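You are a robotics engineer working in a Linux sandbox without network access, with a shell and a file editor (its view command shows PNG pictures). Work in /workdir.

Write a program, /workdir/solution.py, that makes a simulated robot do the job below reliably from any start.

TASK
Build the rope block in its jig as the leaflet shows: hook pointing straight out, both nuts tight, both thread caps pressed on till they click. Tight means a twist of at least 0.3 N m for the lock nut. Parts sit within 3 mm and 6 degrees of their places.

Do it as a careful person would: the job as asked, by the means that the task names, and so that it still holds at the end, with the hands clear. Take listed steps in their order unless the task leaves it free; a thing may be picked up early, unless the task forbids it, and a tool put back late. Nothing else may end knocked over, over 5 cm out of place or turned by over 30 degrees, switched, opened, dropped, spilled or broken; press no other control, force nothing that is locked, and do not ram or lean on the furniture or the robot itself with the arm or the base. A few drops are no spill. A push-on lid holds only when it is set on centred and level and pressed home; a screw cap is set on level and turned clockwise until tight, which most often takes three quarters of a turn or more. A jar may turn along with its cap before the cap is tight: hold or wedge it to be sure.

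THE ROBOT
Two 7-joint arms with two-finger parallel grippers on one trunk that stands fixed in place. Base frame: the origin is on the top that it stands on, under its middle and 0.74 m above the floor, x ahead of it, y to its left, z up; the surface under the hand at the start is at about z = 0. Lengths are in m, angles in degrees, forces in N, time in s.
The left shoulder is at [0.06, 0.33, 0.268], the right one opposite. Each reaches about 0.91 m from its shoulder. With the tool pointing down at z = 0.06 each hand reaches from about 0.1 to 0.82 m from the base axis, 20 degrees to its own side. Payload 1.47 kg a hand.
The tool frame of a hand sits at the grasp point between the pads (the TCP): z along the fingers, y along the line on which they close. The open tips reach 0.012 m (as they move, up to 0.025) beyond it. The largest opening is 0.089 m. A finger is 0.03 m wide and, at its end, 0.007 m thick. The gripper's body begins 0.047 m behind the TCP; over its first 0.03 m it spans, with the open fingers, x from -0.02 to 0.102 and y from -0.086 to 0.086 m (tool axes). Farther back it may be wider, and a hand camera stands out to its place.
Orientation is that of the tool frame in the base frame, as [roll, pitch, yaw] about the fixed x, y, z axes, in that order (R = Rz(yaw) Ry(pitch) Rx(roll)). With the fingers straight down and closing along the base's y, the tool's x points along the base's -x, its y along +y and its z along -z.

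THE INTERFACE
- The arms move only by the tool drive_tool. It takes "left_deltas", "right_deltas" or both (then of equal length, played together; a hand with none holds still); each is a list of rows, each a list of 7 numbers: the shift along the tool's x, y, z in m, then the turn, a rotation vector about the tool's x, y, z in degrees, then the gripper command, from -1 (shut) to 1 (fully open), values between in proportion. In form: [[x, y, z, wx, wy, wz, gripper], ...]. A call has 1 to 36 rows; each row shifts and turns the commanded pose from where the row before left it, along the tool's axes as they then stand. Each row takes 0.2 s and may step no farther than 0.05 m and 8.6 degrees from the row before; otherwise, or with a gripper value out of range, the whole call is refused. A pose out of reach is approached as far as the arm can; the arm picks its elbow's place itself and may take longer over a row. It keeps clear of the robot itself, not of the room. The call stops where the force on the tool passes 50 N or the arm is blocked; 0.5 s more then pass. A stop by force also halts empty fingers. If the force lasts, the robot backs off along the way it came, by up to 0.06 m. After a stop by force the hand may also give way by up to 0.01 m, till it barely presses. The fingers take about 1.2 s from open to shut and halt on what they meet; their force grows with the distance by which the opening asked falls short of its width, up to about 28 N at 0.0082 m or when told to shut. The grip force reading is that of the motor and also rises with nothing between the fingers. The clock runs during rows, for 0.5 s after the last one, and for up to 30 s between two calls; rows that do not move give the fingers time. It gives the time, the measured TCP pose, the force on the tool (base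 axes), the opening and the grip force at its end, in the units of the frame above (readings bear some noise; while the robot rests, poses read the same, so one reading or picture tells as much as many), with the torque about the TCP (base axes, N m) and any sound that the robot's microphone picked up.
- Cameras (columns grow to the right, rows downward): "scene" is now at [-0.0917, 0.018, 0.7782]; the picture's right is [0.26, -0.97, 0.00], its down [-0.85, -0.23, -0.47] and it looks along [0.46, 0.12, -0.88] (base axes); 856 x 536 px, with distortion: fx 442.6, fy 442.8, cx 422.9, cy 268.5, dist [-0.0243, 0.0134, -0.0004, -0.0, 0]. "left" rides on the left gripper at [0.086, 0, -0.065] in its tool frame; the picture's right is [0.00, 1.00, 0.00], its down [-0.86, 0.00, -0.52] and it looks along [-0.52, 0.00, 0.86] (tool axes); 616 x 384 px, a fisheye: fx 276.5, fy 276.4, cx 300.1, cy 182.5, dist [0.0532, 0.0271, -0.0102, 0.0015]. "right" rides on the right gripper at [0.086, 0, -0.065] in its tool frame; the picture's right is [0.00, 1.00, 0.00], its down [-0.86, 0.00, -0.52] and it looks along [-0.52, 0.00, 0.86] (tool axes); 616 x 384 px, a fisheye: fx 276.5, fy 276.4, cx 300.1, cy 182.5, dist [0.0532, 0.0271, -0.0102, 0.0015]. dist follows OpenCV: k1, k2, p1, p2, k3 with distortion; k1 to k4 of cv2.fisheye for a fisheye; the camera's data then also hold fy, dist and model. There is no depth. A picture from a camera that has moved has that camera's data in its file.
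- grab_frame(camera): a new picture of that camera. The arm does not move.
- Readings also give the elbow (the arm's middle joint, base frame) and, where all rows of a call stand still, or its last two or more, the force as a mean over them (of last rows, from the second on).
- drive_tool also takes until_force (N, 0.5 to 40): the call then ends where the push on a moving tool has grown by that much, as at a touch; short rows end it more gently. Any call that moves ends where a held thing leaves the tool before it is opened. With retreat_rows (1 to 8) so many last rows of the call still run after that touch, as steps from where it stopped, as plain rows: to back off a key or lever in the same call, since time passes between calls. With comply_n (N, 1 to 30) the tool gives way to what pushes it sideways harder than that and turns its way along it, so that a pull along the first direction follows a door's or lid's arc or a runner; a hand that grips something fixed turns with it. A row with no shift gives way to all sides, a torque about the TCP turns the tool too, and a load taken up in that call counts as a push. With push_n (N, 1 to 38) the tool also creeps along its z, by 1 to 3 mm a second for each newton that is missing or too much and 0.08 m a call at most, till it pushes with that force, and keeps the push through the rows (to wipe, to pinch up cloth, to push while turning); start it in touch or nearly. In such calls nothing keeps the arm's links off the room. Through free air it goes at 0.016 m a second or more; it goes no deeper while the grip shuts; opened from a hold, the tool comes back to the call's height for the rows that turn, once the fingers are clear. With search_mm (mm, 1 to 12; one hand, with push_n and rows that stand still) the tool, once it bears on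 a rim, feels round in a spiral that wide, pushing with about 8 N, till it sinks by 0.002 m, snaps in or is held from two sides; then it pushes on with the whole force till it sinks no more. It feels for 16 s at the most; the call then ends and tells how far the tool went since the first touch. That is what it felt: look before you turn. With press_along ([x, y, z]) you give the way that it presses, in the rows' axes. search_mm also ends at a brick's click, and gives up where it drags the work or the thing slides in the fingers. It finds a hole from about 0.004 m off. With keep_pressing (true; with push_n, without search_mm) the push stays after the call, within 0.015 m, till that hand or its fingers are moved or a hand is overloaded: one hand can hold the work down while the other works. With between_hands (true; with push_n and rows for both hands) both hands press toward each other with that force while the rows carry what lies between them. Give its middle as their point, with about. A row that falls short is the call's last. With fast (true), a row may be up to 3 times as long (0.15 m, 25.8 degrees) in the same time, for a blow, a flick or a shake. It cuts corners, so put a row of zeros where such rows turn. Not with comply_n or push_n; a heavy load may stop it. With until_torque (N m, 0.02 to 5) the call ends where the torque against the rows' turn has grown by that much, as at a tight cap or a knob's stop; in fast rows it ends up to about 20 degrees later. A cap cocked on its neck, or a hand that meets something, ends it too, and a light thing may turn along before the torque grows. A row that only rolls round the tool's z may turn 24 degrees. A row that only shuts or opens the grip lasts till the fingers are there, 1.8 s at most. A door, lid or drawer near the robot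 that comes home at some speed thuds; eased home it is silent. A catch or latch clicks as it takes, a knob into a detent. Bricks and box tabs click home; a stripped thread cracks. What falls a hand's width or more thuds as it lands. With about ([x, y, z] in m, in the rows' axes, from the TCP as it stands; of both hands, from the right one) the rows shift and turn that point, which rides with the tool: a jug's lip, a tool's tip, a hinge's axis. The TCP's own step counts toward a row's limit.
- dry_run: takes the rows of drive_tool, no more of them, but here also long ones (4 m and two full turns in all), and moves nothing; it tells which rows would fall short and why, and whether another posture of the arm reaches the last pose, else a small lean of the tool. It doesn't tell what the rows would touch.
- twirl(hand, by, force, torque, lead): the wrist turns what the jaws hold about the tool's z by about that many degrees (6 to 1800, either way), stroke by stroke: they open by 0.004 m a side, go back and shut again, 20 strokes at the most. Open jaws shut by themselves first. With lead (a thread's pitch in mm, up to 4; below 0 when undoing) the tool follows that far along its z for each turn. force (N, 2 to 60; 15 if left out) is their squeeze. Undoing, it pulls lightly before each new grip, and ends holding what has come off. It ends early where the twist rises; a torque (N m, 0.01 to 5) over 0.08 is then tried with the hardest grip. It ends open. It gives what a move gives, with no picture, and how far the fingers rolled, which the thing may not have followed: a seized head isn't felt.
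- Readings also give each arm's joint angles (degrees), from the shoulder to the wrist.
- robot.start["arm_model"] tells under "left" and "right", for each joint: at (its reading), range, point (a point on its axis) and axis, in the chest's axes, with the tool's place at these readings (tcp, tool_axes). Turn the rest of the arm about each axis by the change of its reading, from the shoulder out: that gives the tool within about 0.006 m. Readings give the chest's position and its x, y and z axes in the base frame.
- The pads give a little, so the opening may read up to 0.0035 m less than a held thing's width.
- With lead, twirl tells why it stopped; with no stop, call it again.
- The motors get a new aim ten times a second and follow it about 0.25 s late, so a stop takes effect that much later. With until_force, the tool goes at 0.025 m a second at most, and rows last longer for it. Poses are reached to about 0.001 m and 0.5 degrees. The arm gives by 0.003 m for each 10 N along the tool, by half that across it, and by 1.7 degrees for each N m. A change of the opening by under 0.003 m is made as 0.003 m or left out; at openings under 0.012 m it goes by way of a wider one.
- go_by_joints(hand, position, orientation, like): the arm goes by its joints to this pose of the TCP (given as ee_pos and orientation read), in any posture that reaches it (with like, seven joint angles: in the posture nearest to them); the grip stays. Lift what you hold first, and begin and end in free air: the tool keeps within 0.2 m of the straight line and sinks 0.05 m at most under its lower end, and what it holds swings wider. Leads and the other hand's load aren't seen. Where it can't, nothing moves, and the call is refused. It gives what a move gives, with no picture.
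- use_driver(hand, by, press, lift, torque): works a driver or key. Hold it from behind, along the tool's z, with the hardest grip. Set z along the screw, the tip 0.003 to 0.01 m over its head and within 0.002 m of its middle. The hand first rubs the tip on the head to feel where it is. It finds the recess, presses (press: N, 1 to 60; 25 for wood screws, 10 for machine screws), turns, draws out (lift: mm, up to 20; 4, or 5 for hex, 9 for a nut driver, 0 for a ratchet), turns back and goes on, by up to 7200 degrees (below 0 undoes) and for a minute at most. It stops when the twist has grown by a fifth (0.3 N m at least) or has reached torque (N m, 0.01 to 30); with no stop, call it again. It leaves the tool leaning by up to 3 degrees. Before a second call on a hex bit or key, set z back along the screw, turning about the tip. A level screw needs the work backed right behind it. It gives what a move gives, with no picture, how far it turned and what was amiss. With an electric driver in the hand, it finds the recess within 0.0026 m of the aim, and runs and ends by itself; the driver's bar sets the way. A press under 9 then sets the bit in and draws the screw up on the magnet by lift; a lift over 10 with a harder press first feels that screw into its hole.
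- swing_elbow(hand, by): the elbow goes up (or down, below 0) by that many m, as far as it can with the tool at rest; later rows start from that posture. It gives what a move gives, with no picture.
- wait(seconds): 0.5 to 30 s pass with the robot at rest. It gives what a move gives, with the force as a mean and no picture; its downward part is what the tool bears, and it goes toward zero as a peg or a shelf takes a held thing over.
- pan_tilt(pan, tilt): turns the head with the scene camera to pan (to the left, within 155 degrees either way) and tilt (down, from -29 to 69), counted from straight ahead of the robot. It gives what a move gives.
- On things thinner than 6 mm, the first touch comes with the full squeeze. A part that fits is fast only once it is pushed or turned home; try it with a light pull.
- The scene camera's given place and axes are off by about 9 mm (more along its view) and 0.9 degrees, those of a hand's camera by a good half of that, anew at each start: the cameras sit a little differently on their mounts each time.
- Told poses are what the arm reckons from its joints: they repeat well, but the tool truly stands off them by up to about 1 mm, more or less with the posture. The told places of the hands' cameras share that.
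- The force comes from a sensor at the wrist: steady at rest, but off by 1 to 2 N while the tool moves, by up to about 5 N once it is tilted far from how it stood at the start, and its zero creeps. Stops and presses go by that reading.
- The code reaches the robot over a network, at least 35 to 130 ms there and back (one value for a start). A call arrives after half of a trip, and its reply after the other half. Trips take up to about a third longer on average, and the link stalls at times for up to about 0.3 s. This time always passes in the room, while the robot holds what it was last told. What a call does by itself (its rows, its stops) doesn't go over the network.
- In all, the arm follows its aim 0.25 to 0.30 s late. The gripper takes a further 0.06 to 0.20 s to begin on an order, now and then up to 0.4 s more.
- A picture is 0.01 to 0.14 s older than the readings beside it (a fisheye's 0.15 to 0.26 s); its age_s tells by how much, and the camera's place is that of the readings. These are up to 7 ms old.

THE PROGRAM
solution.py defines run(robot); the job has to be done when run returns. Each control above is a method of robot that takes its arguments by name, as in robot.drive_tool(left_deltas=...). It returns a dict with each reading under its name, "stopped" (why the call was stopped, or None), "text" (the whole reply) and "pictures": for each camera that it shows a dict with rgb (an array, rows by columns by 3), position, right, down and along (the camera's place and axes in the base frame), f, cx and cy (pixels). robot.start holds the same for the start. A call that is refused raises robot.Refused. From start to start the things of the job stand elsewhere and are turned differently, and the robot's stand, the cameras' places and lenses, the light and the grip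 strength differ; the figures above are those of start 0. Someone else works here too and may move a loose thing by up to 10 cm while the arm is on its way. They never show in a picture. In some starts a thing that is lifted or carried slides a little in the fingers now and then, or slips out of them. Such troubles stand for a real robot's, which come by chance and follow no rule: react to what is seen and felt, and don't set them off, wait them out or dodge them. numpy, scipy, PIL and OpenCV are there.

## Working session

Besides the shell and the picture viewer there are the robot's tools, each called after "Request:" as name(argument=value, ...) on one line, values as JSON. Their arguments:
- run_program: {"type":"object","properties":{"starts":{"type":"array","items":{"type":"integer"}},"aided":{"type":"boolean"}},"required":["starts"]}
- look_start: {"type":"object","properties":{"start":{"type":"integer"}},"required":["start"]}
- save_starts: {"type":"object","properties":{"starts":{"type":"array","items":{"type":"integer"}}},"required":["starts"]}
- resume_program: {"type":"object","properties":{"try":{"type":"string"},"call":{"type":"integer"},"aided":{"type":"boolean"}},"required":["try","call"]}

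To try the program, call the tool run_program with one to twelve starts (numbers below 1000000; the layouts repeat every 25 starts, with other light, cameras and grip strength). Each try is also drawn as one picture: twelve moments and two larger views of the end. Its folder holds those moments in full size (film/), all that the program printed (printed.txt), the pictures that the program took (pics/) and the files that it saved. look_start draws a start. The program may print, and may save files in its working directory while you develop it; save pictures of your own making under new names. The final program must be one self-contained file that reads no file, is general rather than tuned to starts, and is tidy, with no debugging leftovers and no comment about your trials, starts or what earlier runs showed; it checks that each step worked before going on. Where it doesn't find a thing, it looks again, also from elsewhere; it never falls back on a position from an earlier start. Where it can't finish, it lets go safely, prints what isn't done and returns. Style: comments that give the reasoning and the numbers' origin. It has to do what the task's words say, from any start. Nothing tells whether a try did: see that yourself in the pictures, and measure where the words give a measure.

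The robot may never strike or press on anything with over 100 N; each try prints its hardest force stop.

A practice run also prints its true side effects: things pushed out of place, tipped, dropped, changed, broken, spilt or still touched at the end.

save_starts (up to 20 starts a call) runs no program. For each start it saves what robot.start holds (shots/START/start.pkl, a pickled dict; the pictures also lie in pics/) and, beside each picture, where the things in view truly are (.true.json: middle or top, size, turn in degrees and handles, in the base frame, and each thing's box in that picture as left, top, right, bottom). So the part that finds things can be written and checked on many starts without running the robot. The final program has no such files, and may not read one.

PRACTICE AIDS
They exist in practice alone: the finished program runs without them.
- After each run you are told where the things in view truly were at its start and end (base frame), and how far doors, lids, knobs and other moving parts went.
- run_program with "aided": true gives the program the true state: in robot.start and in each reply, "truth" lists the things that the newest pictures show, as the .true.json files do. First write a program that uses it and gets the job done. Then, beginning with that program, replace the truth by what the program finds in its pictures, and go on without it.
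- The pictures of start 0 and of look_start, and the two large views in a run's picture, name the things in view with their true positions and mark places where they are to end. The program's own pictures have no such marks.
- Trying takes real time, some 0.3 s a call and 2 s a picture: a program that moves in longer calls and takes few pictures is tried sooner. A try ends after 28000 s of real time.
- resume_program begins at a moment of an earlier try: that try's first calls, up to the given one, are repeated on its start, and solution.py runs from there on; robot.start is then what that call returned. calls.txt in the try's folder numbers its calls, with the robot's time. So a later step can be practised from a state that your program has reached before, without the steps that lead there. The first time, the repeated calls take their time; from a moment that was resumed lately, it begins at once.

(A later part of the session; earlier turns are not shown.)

Request:
look_start(start=2)

```text
time: 0.0
left_ee_pos: [0.4268, 0.1783, 0.3022]
left_orientation: [180.0, 0.0, 180.0]
left_ft_force: [0.0, 0.0, 0.0]
left_moment: [0.0, 0.0, 0.0]
left_grip_width: 0.0889
left_gripper_force: 0.1
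left_joint angles: [64.4, -20.3, -35.8, 120.9, -12.1, 76.1, -146.7]
left_elbow: [0.0609, 0.399, 0.5579]
right_ee_pos: [0.3747, -0.1147, 0.3176]
right_orientation: [-179.9, 0.0, 180.0]
right_ft_force: [0.0, 0.0, 0.0]
right_moment: [0.0, 0.0, 0.0]
right_grip_width: 0.0889
right_gripper_force: 0.0
right_joint angles: [56.0, -20.1, -18.1, 121.3, -6.3, 78.0, -139.8]
right_elbow: [0.0431, -0.3841, 0.5599]
chest position: [0.0, -0.0002, 0.2681]
chest axes: [[1.0, 0.0, 0.0], [0.0, 1.0, 0.0], [0.0, 0.0, 1.0]]
pictures: runs/003_start2/pics/000_scene.png, runs/003_start2/pics/000_right.png, runs/003_start2/pics/000_left.png
```

```bash
cd /workdir; python3 -c "
import pickle,json
for s in range(13,25):
    d=pickle.load(open(f'shots/{s}/start.pkl','rb'))
    print(s,d['left_ee_pos'],d['right_ee_pos'],d['head pan, tilt'] if 'head pan, tilt' in d else None,d['pictures']['scene']['position'])
    seen={}
    for c in ('scene','left','right'):
        for t in json.load(open(f'shots/{s}/pics/000_{c}.true.json'))['things']:
            seen[(t['name'],tuple(t['centre']))]=t
    print('   ',len(seen),'; '.join(f'{k[0][-7:]} {k[1][0]:.2f},{k[1][1]:.2f}'+(f',{v[\"yaw\"]:.0f}' if k[0][-4:] in ('late','flet','nner') else '') for k,v in sorted(seen.items())))
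for t in json.load(open(f'shots/2/pics/000_scene.true.json'))['things']:
    if 'spanner' in t['name']: print(t)
"
python3 -c "
from PIL import Image
W=Image.new('RGB',(1712,1072))
for i,s in enumerate(range(13,25)):
    W.paste(Image.open(f'shots/{s}/pics/000_scene.png').resize((570,357)),((i%3)*570,(i//3)*268)) if 0 else None
W=Image.new('RGB',(1710,1428))
for i,s in enumerate(range(13,25)):
    W.paste(Image.open(f'shots/{s}/pics/000_scene.png').resize((570,357)),((i%3)*570,(i//3)*357))
W.save('/tmp/m_a.png')
W=Image.new('RGB',(1232,768))
for i,(s,c) in enumerate([(2,'left'),(2,'right'),(9,'left'),(9,'right')]):
    W.paste(Image.open(f'shots/{s}/pics/000_{c}.png'),((i%2)*616,(i//2)*384))
W.save('/tmp/m_b.png')
"
```

```text
13 [0.3813, 0.0896, 0.3557] [0.3786, -0.2652, 0.3354] [-9.5, 63.7] [-0.0929 -0.0113  0.776 ]
    16  spacer 0.12,0.05;  spacer 0.24,0.34; spanner 0.33,-0.50,0; ok bush 0.51,0.01; r plate 0.25,-0.37,-90; r plate 0.33,-0.37,-92; ng hook 0.42,-0.01; ock nut 0.27,0.15; ock nut 0.33,0.19; k plate 0.30,-0.10,-90;  sheave 0.27,0.02;  sheave 0.37,0.11;  sheave 0.50,0.22; ead cap 0.38,-0.09; ead cap 0.42,-0.15; k plate 0.43,-0.37,-90
14 [0.3712, 0.1248, 0.3087] [0.3628, -0.1483, 0.3486] [-9.7, 60.8] [-0.089  -0.0122  0.7795]
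    16  spacer 0.21,0.02;  spacer 0.30,0.34; leaflet 0.66,-0.21,-90; ok bush 0.43,0.02; r plate 0.25,-0.32,-90; r plate 0.34,-0.32,-90; ng hook 0.50,0.20; ock nut 0.20,-0.20; ock nut 0.42,-0.10; k plate 0.30,-0.05,-90;  sheave 0.20,-0.12;  sheave 0.31,0.23;  sheave 0.34,0.08; ead cap 0.42,-0.05; ead cap 0.52,0.04; k plate 0.43,-0.32,-90
15 [0.3914, 0.2468, 0.2769] [0.389, -0.0407, 0.3156] [8.4, 61.8] [-0.0902  0.0103  0.7782]
    16  spacer 0.17,0.06;  spacer 0.19,0.20; leaflet 0.56,0.07,-92; ok bush 0.21,0.00; r plate 0.25,-0.22,-90; r plate 0.35,-0.22,-87; ng hook 0.28,0.22; ock nut 0.19,-0.05; ock nut 0.29,-0.13; k plate 0.30,0.05,-90;  sheave 0.12,0.44;  sheave 0.17,0.12;  sheave 0.34,0.40; ead cap 0.22,0.06; ead cap 0.54,-0.30; k plate 0.43,-0.22,-90
16 [0.3897, 0.2499, 0.3236] [0.374, -0.1158, 0.3426] None [ 2.4603 -1.453   1.0749]
    16  spacer 0.32,0.07;  spacer 0.47,-0.18; leaflet 0.51,0.34,-4; ok bush 0.30,-0.14; r plate 0.72,-0.06,1; r plate 0.72,0.05,-2; ng hook 0.07,0.12; ock nut 0.16,0.25; ock nut 0.39,0.14; k plate 0.45,0.00,0;  sheave 0.16,-0.26;  sheave 0.24,0.10;  sheave 0.50,-0.12; ead cap 0.26,-0.03; ead cap 0.62,0.03; k plate 0.72,0.13,-3
17 [0.3713, 0.4787, 0.3571] [0.4609, 0.0387, 0.2673] [5.0, 66.0] [-0.0957  0.0057  0.7732]
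    16  spacer 0.16,0.32;  spacer 0.27,0.19; leaflet 0.58,-0.05,-93; ok bush 0.36,0.12; r plate 0.20,-0.27,-90; r plate 0.29,-0.27,-90; ng hook 0.40,0.23; ock nut 0.22,0.20; ock nut 0.47,0.35; k plate 0.25,0.00,-90;  sheave 0.10,0.19;  sheave 0.12,0.00;  sheave 0.21,0.47; ead cap 0.24,-0.16; ead cap 0.39,0.16; k plate 0.38,-0.27,-90
18 [0.3577, 0.1593, 0.3285] [0.4649, -0.171, 0.2615] [0.4, 66.6] [-9.640e-02  4.000e-04  7.725e-01]
    16  spacer 0.32,0.16;  spacer 0.35,0.27; leaflet 0.62,-0.01,-91; spanner 0.28,-0.40,0; ok bush 0.05,0.20; r plate 0.20,-0.27,-90; r plate 0.28,-0.27,-93; ng hook 0.44,0.34; ock nut 0.12,0.12; ock nut 0.38,-0.13;  sheave 0.10,-0.09;  sheave 0.22,0.33;  sheave 0.36,0.01; ead cap 0.30,-0.14; ead cap 0.44,-0.13; k plate 0.38,-0.27,-90
19 [0.4002, 0.2952, 0.3204] [0.4603, -0.0462, 0.364] [1.7, 64.2] [-0.0928  0.002   0.7753]
    16  spacer 0.15,0.26;  spacer 0.34,0.08; leaflet 0.62,0.07,-89; ok bush 0.48,0.10; r plate 0.20,-0.27,-90; r plate 0.29,-0.27,-90; ng hook 0.45,0.19; ock nut 0.24,-0.16; ock nut 0.32,-0.13; k plate 0.25,0.00,-90;  sheave 0.13,0.11;  sheave 0.28,0.42;  sheave 0.32,0.29; ead cap 0.33,0.01; ead cap 0.45,0.01; k plate 0.38,-0.27,-90
20 [0.365, 0.142, 0.3482] [0.3906, -0.2476, 0.3131] [-1.9, 62.3] [-0.0901 -0.0024  0.7776]
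    16  spacer 0.39,-0.25;  spacer 0.45,0.14; spanner 0.33,-0.45,0; ok bush 0.41,-0.04; r plate 0.25,-0.32,-90; r plate 0.35,-0.33,-90; ng hook 0.48,-0.01; ock nut 0.23,0.12; ock nut 0.38,-0.36; k plate 0.30,-0.05,-90;  sheave 0.17,0.03;  sheave 0.31,0.22;  sheave 0.42,0.31; ead cap 0.37,0.03; ead cap 0.42,-0.14; k plate 0.43,-0.32,-90
21 [0.4441, 0.1305, 0.2844] [0.3389, -0.1968, 0.3577] [4.5, 61.9] [-0.0897  0.0055  0.7781]
    16  spacer 0.26,0.28;  spacer 0.32,0.42; spanner 0.33,-0.45,0; ok bush 0.17,-0.05; r plate 0.25,-0.32,-90; r plate 0.34,-0.32,-90; ng hook 0.33,0.09; ock nut 0.36,-0.40; ock nut 0.48,-0.17; k plate 0.30,-0.05,-90;  sheave 0.11,0.19;  sheave 0.15,0.05;  sheave 0.43,-0.03; ead cap 0.27,-0.22; ead cap 0.41,0.06; k plate 0.43,-0.32,-90
22 [0.4049, 0.3479, 0.2916] [0.3901, -0.0299, 0.3038] [-2.9, 63.8] [-0.0922 -0.0035  0.7759]
    16  spacer 0.13,0.11;  spacer 0.37,-0.19; leaflet 0.67,-0.06,-91; ok bush 0.51,0.02; r plate 0.25,-0.27,-90; r plate 0.34,-0.27,-90; ng hook 0.26,0.23; ock nut 0.26,0.10; ock nut 0.42,0.20; k plate 0.30,0.00,-90;  sheave 0.26,0.34;  sheave 0.41,0.39;  sheave 0.48,0.26; ead cap 0.41,0.02; ead cap 0.46,0.00; k plate 0.43,-0.27,-90
23 [0.4183, 0.1989, 0.3021] [0.4337, -0.161, 0.296] [7.4, 59.3] [-0.0867  0.0095  0.7813]
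    16  spacer 0.16,-0.03;  spacer 0.33,0.01; leaflet 0.62,-0.02,-89; ok bush 0.29,0.31; r plate 0.19,-0.27,-89; r plate 0.29,-0.27,-90; ng hook 0.33,0.22; ock nut 0.37,0.01; ock nut 0.39,-0.13; k plate 0.25,0.00,-90;  sheave 0.15,0.44;  sheave 0.21,0.29;  sheave 0.39,0.10; ead cap 0.44,0.20; ead cap 0.49,-0.22; k plate 0.38,-0.27,-90
24 [0.4078, 0.4941, 0.2691] [0.3883, 0.0528, 0.3473] [25.0, 60.3] [-0.0941  0.0307  0.7801]
    16  spacer 0.23,0.20;  spacer 0.43,0.11; leaflet 0.60,0.17,-90; ok bush 0.31,0.37; r plate 0.25,-0.17,-90; r plate 0.34,-0.17,-90; ng hook 0.40,0.27; ock nut 0.31,-0.07; ock nut 0.35,0.38; k plate 0.30,0.10,-90;  sheave 0.18,0.50;  sheave 0.21,0.35;  sheave 0.51,0.47; ead cap 0.17,0.03; ead cap 0.17,0.12; k plate 0.43,-0.18,-93
{'name': 'blue box spanner', 'centre': [0.15, -0.03, 0.054], 'size': [0.084, 0.027, 0.095], 'yaw': -90.0, 'tilt': 0, 'foot_top_z': [0.006, 0.101], 'box': [422, 250, 434, 264]}
```

View /tmp/m_a.png

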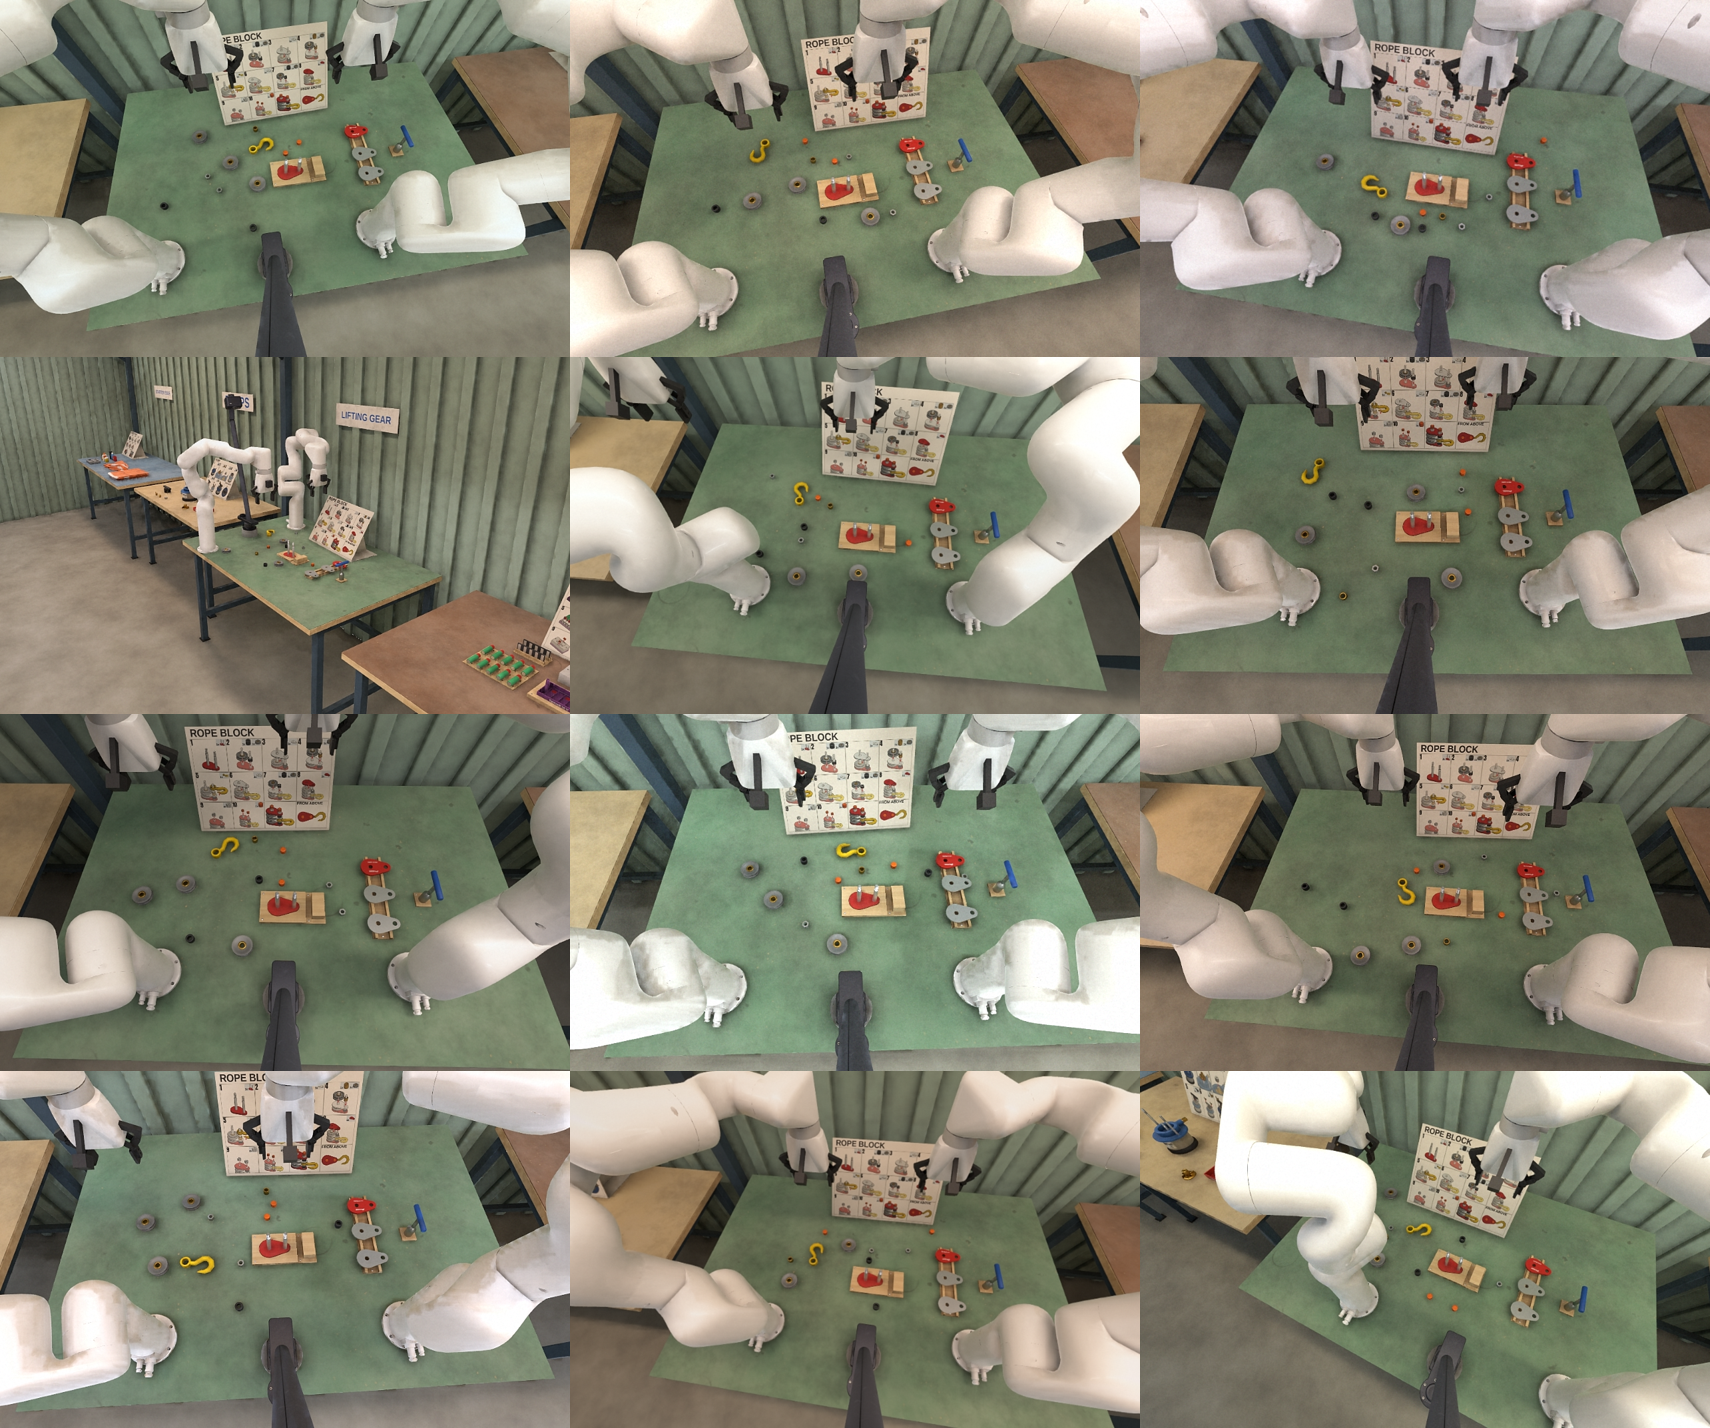

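View /tmp/m_b.png

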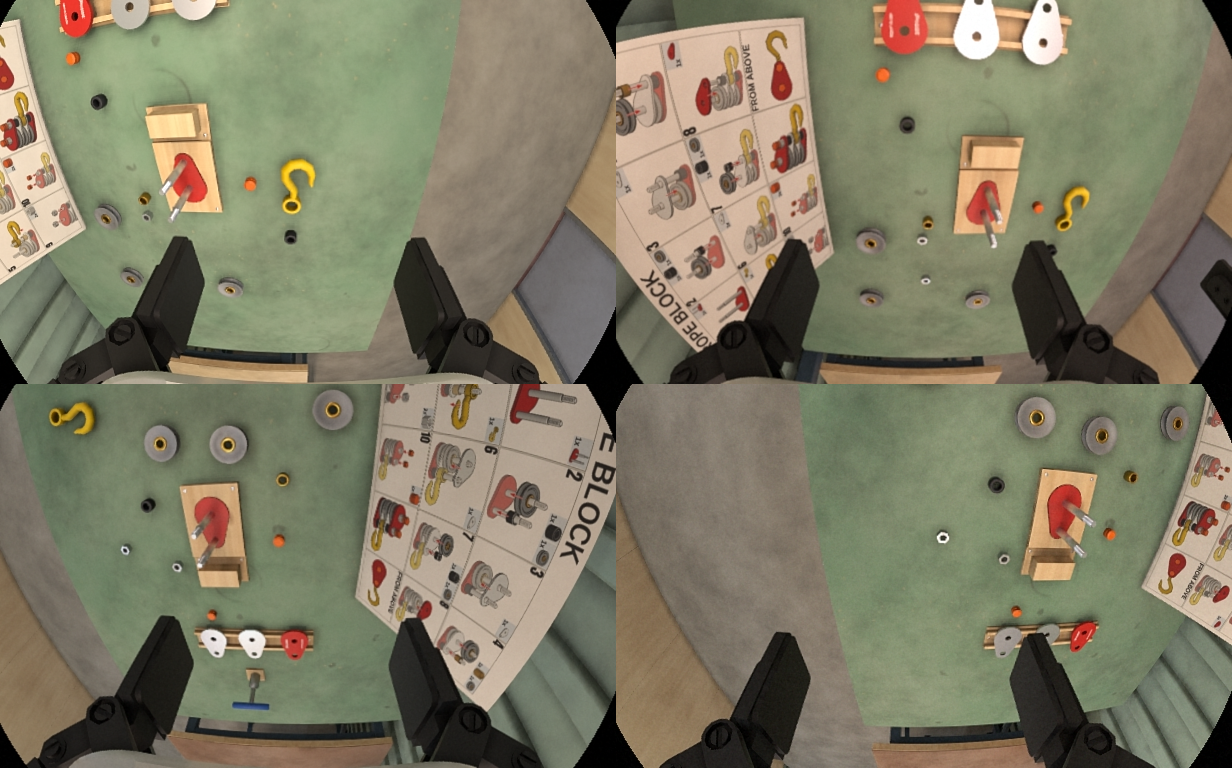

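```bash
mkdir -p /workdir/dev && cd /workdir && cat > dev/lib0.py <<'EOF'
import numpy as np, math, pickle
from scipy.spatial.transform import Rotation as Rot
def down(yaw=0.0, pitch=0.0):
    "tool down; yaw about base z; pitch>0 swings the fingers toward -tool x (forward at yaw 0)"
    R0=np.diag([-1.,1.,-1.])
    return Rot.from_euler('z',yaw,degrees=True).as_matrix()@Rot.from_euler('y',-pitch,degrees=True).as_matrix()@R0
class Bot:
    def __init__(s,robot):
        s.r=robot; s.last=robot.start; s.g={'left':1.0,'right':1.0}; s.log=[]
    def pose(s,h):
        return np.array(s.last[h+'_ee_pos'],float), Rot.from_euler('xyz',s.last[h+'_orientation'],degrees=True).as_matrix()
    def rows(s,h,p,R,g,step=0.045,ang=8.0,start=None):
        p0,R0=start or s.pose(h)
        rv=Rot.from_matrix(R0.T@R).as_rotvec(degrees=True)
        n=max(1,math.ceil(np.linalg.norm(p-p0)/step),math.ceil(np.linalg.norm(rv)/ang))
        out=[];Rc=R0
        for i in range(n):
            out.append([*map(float,Rc.T@(p-p0)/n),*map(float,rv/n),float(g)])
            Rc=Rc@Rot.from_rotvec(rv/n,degrees=True).as_matrix()
        return out
    def move(s,h,p,R=None,g=None,step=0.045,ang=8.0,**kw):
        if R is None: R=s.pose(h)[1]
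        if g is not None: s.g[h]=g
        p=np.array(p,float)
        rows=s.rows(h,p,R,s.g[h],step,ang)
        while rows:
            s.last=s.r.drive_tool(**{h+'_deltas':rows[:36]},**kw); rows=rows[36:]
            if s.last['stopped']: break
        q,Q=s.pose(h)
        print(h,'t',s.last['time'],'err mm',np.round((q-p)*1e3,1),'deg',np.round(Rot.from_matrix(R.T@Q).as_rotvec(degrees=True),2),'F',s.last[h+'_ft_force'],'w',s.last[h+'_grip_width'],s.last['stopped'],list(s.last.get('pictures',{})))
        return s.last
    def pic(s,cam):
        r=s.r.grab_frame(camera=cam); return r['pictures'][cam]
EOF
cat > solution.py <<'EOF'
import sys; sys.path.insert(0,'/workdir/dev')
from lib0 import *
def run(robot):
    b=Bot(robot)
    print(robot.start.get('truth'))
    print([a for a in dir(robot) if not a.startswith('_')])
    b.move('left',[0.35,0.4,0.3])
    print(b.last['text'])
    for z,x in ((0.26,0.50),(0.19,0.47),(0.13,0.44)):
        for y in (-0.25,-0.12,0.01):
            b.move('right',[x,y,z],down(0,30))
            r=robot.grab_frame(camera='right')
    print(r['text'], r.keys())
    b.move('right',[0.3,-0.046,0.2],down(0,0)); b.pic('right')
    b.move('right',[0.3,-0.046,0.13],down(0,0)); b.pic('right')
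    b.move('right',[0.3,-0.046,0.13],down(90,0)); b.pic('right')
    b.move('right',[0.34,-0.323,0.15],down(0,0)); b.pic('right')
    b.move('right',[0.33,-0.45,0.15],down(0,0)); b.pic('right')
EOF
```

```text
(no output)
```

Request:
run_program(starts=[1], aided=true)

```text
start 1: the program ran to its end; ended at 31 s after 29 calls; force stops 0; side effects: none; picture: runs/004_start1/film.png
truly, at the start (base frame, m): rope sheave middle [0.286, 0.375, 0.008], turned 148.0 degrees; rope sheave middle [0.325, 0.227, 0.008], turned 17.0 degrees; rope sheave middle [0.235, 0.108, 0.008], turned 155.0 degrees; divider plate middle [0.25, -0.323, 0.016], turned -90.0 degrees; black spacer middle [0.401, -0.113, 0.008], turned -75.0 degrees; divider plate middle [0.34, -0.323, 0.016], turned -90.0 degrees; black spacer middle [0.463, 0.296, 0.008], turned -43.0 degrees; top cheek plate middle [0.43, -0.323, 0.017], turned -90.0 degrees; brass hook bush middle [0.378, 0.308, 0.008], turned -171.0 degrees; lifting hook middle [0.471, 0.017, 0.008], turned 93.0 degrees; lock nut middle [0.341, 0.301, 0.006], turned 4.0 degrees; thread cap middle [0.467, -0.107, 0.008], turned 108.0 degrees; lock nut middle [0.466, -0.237, 0.006], turned 136.0 degrees; thread cap middle [0.212, -0.106, 0.008], turned 99.0 degrees; block leaflet middle [0.627, -0.119, 0.133], turned -90.0 degrees; pinned cheek plate middle [0.3, -0.046, 0.051], turned -90.0 degrees
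truly, at the end (base frame, m): rope sheave middle [0.286, 0.375, 0.008], turned 148.0 degrees; rope sheave middle [0.325, 0.227, 0.008], turned 17.0 degrees; rope sheave middle [0.235, 0.108, 0.008], turned 155.0 degrees; divider plate middle [0.25, -0.323, 0.016], turned -90.0 degrees; black spacer middle [0.401, -0.113, 0.008], turned -75.0 degrees; divider plate middle [0.34, -0.323, 0.016], turned -90.0 degrees; black spacer middle [0.463, 0.296, 0.008], turned -43.0 degrees; top cheek plate middle [0.43, -0.323, 0.017], turned -90.0 degrees; brass hook bush middle [0.378, 0.308, 0.008], turned -171.0 degrees; lifting hook middle [0.471, 0.017, 0.008], turned 93.0 degrees; lock nut middle [0.341, 0.301, 0.006], turned 4.0 degrees; thread cap middle [0.467, -0.107, 0.008], turned 108.0 degrees; lock nut middle [0.466, -0.237, 0.006], turned 136.0 degrees; thread cap middle [0.212, -0.106, 0.008], turned 99.0 degrees; blue box spanner middle [0.33, -0.45, 0.054], turned 0.0 degrees; pinned cheek plate middle [0.3, -0.046, 0.051], turned -90.0 degrees
.0, 'tilt': 0, 'foot_top_z': [0.0, 0.265]}, {'name': 'pinned cheek plate', 'centre': [0.3, -0.046, 0.051], 'size': [0.09, 0.058, 0.09], 'yaw': -90.0, 'tilt': 0, 'foot_top_z': [0.006, 0.096]}]
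['Refused', 'start']
left t 1.8 err mm [-0.2  0.2 -0.4] deg [ 0.1 -0.1  0. ] F [0.0, 0.0, 0.1] w 0.0888 None []
time: 1.8
left_ee_pos: [0.3498, 0.4002, 0.2996]
left_orientation: [-179.7, 0.0, -179.9]
left_ft_force: [0.0, 0.0, 0.1]
left_moment: [0.0, -0.01, 0.01]
left_grip_width: 0.0888
left_gripper_force: 0.2
left_joint angles: [60.4, -62.4, -44.3, 133.3, -38.5, 98.1, -150.4]
left_elbow: [-0.028, 0.5591, 0.437]
right_ee_pos: [0.4447, -0.128, 0.292]
right_orientation: [180.0, 0.0, -180.0]
right_ft_force: [0.3, -0.4, -0.1]
right_moment: [0.07, 0.05, 0.0]
right_grip_width: 0.0888
right_gripper_force: 0.1
right_joint angles: [52.7, -9.4, -23.2, 115.7, -3.9, 72.9, -149.1]
right_elbow: [0.076, -0.343, 0.5648]
left joints allow a turn about the tool's z of: [70.0, -360.0]
chest position: [-0.0002, 0.0001, 0.268]
chest axes: [[1.0, 0.0001, 0.0], [-0.0001, 1.0, 0.0], [0.0, 0.0, 1.0]]
head pan, tilt: [4.6, 61.2]
right t 3.2 err mm [-0.2 -0.4 -0.3] deg [ 0.05  0.2  -0.09] F [0.3, -0.5, -0.1] w 0.0888 None []
right t 5.3 err mm [ 0.3 -1.6  0. ] deg [-0.  -0.3 -0. ] F [0.5, -0.2, 0.4] w 0.0888 None []
right t 6.7 err mm [0.5 0.8 0.5] deg [ 0.1 -0.2  0. ] F [0.5, -0.3, -0.2] w 0.0888 None []
right t 8.8 err mm [-0.8  0.5  0. ] deg [-0.15  0.2  -0.09] F [-0.1, 0.0, -0.1] w 0.0888 None []
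right t 10.1 err mm [ 0.3  0.4 -0.2] deg [-0.   0.3 -0. ] F [0.6, -0.2, -0.2] w 0.0888 None []
right t 11.4 err mm [0.7 0.  0.4] deg [ 0.   -0.2   0.17] F [0.1, -0.4, 0.2] w 0.0888 None []
right t 14.1 err mm [0.3 0.9 0.2] deg [-0.15 -0.2   0.09] F [0.4, -0.1, 0.5] w 0.0888 None []
right t 16.3 err mm [ 0.1 -1.6 -0.5] deg [ 0.2   0.3  -0.17] F [0.5, -0.5, 0.3] w 0.0888 None []
right t 17.8 err mm [-0.2  0.6  0.2] deg [-0.05 -0.1   0.09] F [0.3, -0.3, -0.1] w 0.0888 None []
taken dict_keys(['stopped', 'text', 'taken', 'truth', 'pictures'])
right t 20.1 err mm [ 0.4  1.  -0.6] deg [-0.1  0.  -0.1] F [0.5, -0.1, 0.1] w 0.0888 None []
right t 22.0 err mm [-0.7 -0.9  0.1] deg [-0.1  0.  -0.1] F [0.3, -0.6, -0.1] w 0.0888 None []
right t 25.3 err mm [-0.5  0.5 -0.3] deg [-0.1  0.1  0.3] F [0.6, -0.5, 0.5] w 0.0888 None []
right t 29.2 err mm [1.5 0.2 2.1] deg [ 0.1 -0.3 -0.1] F [0.2, -0.4, 0.5] w 0.0888 None []
right t 30.6 err mm [-0.2 -0.3 -0.5] deg [ 0.   0.1 -0.1] F [0.1, -0.2, -0.2] w 0.0888 None []
```

```bash
cd /workdir; ls runs/004_start1 runs/004_start1/pics | head -60; cat runs/004_start1/calls.txt | head -5; cat > dev/mont.py <<'EOF'
import sys
from PIL import Image
def mont(files,out,cols=2,scale=1.0,rot=False):
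    ims=[Image.open(f).convert('RGB') for f in files]
    if rot: ims=[i.rotate(180) for i in ims]
    w,h=int(ims[0].width*scale),int(ims[0].height*scale)
    W=Image.new('RGB',(w*cols,h*((len(ims)+cols-1)//cols)))
    for i,im in enumerate(ims): W.paste(im.resize((w,h),Image.LANCZOS),((i%cols)*w,(i//cols)*h))
    W.save(out)
if __name__=='__main__':
    mont(sys.argv[4:],sys.argv[1],int(sys.argv[2]),abs(float(sys.argv[3])),float(sys.argv[3])<0)
EOF
f=($(ls runs/004_start1/pics/*right.png)); python3 dev/mont.py /tmp/m_a.png 3 -1 ${f[@]: -14:9}
```

```text
runs/004_start1:
calls.txt
film
film.png
pics
printed.txt
solution.py

runs/004_start1/pics:
000_left.json
000_left.png
000_right.json
000_right.png
000_scene.json
000_scene.png
003_right.json
003_right.png
006_right.json
006_right.png
008_right.json
008_right.png
010_right.json
010_right.png
012_right.json
012_right.png
015_right.json
015_right.png
017_right.json
017_right.png
019_right.json
019_right.png
022_right.json
022_right.png
024_right.json
024_right.png
026_right.json
026_right.png
029_right.json
029_right.png
031_right.json
031_right.png
034_right.json
034_right.png
1 1.8 s drive_tool
2 3.2 s drive_tool
3 3.3 s grab_frame
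4 5.3 s drive_tool
5 5.4 s grab_frame
```

View /tmp/m_a.png

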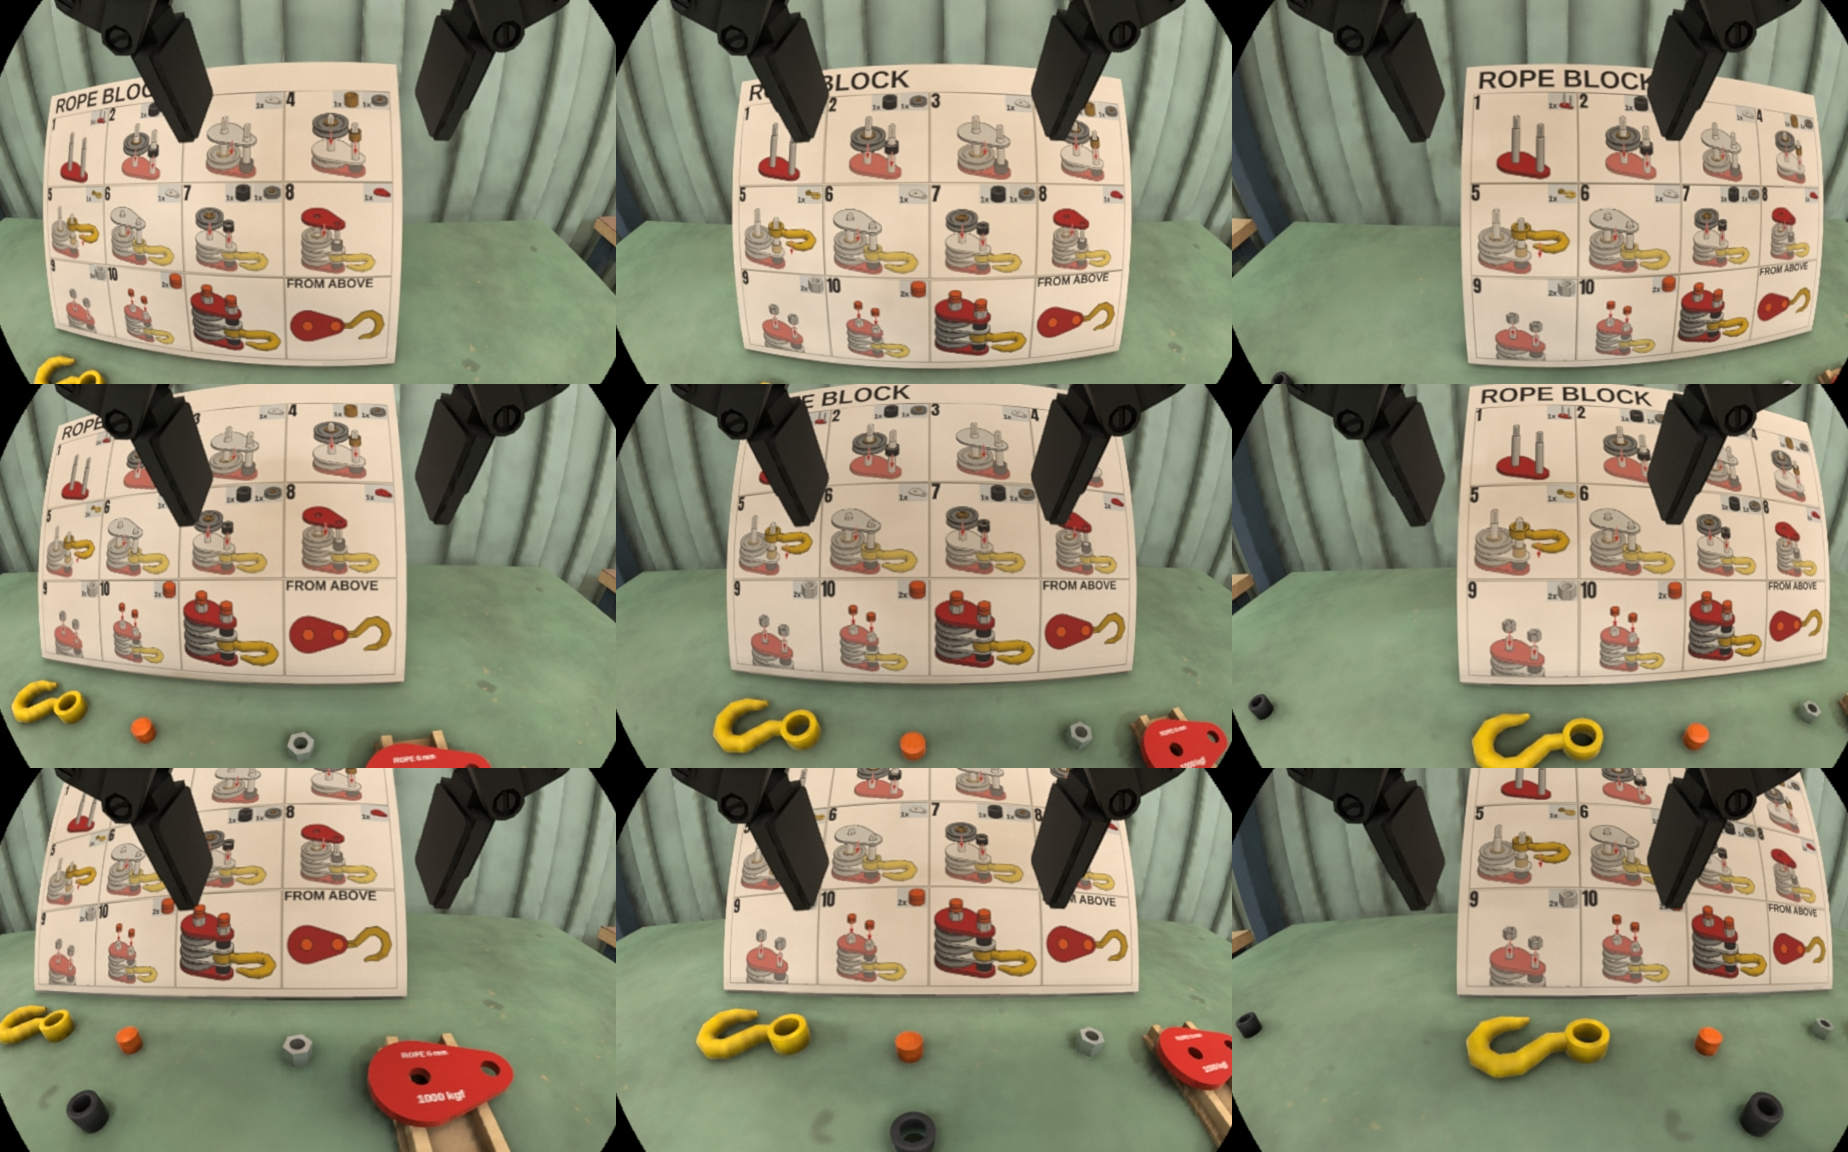

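```bash
cd /workdir; f=($(ls runs/004_start1/pics/*right.png)); python3 dev/mont.py /tmp/m_a.png 2 -1.4 ${f[@]: -5:1} ${f[@]: -3:3}; python3 -c "
from PIL import Image
im=Image.open('${f[5]}').rotate(180).crop((100,0,530,310)).resize((1720,1240),Image.LANCZOS); im.save('/tmp/m_b.png')"; head -c 3000 runs/004_start1/printed.txt | tail -c 1200
```

```text
 'yaw': 136.0, 'tilt': 0, 'foot_top_z': [0.0, 0.012]}, {'name': 'thread cap', 'centre': [0.212, -0.106, 0.008], 'size': [0.018, 0.018, 0.015], 'yaw': 99.0, 'tilt': 0, 'foot_top_z': [0.0, 0.015]}, {'name': 'block leaflet', 'centre': [0.627, -0.119, 0.133], 'size': [0.42, 0.193, 0.265], 'yaw': -90.0, 'tilt': 0, 'foot_top_z': [0.0, 0.265]}, {'name': 'pinned cheek plate', 'centre': [0.3, -0.046, 0.051], 'size': [0.09, 0.058, 0.09], 'yaw': -90.0, 'tilt': 0, 'foot_top_z': [0.006, 0.096]}]
['Refused', 'start']
left t 1.8 err mm [-0.2  0.2 -0.4] deg [ 0.1 -0.1  0. ] F [0.0, 0.0, 0.1] w 0.0888 None []
time: 1.8
left_ee_pos: [0.3498, 0.4002, 0.2996]
left_orientation: [-179.7, 0.0, -179.9]
left_ft_force: [0.0, 0.0, 0.1]
left_moment: [0.0, -0.01, 0.01]
left_grip_width: 0.0888
left_gripper_force: 0.2
left_joint angles: [60.4, -62.4, -44.3, 133.3, -38.5, 98.1, -150.4]
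left_elbow: [-0.028, 0.5591, 0.437]
right_ee_pos: [0.4447, -0.128, 0.292]
right_orientation: [180.0, 0.0, -180.0]
right_ft_force: [0.3, -0.4, -0.1]
right_moment: [0.07, 0.05, 0.0]
right_grip_width: 0.0888
right_gripper_force: 0.1
right_joint angles: [52.7, -9.4, -23.2, 115.7, -3.9, 72.9, -149.1]
right_elbow: [0.076, -0.343, 0.5648]
```

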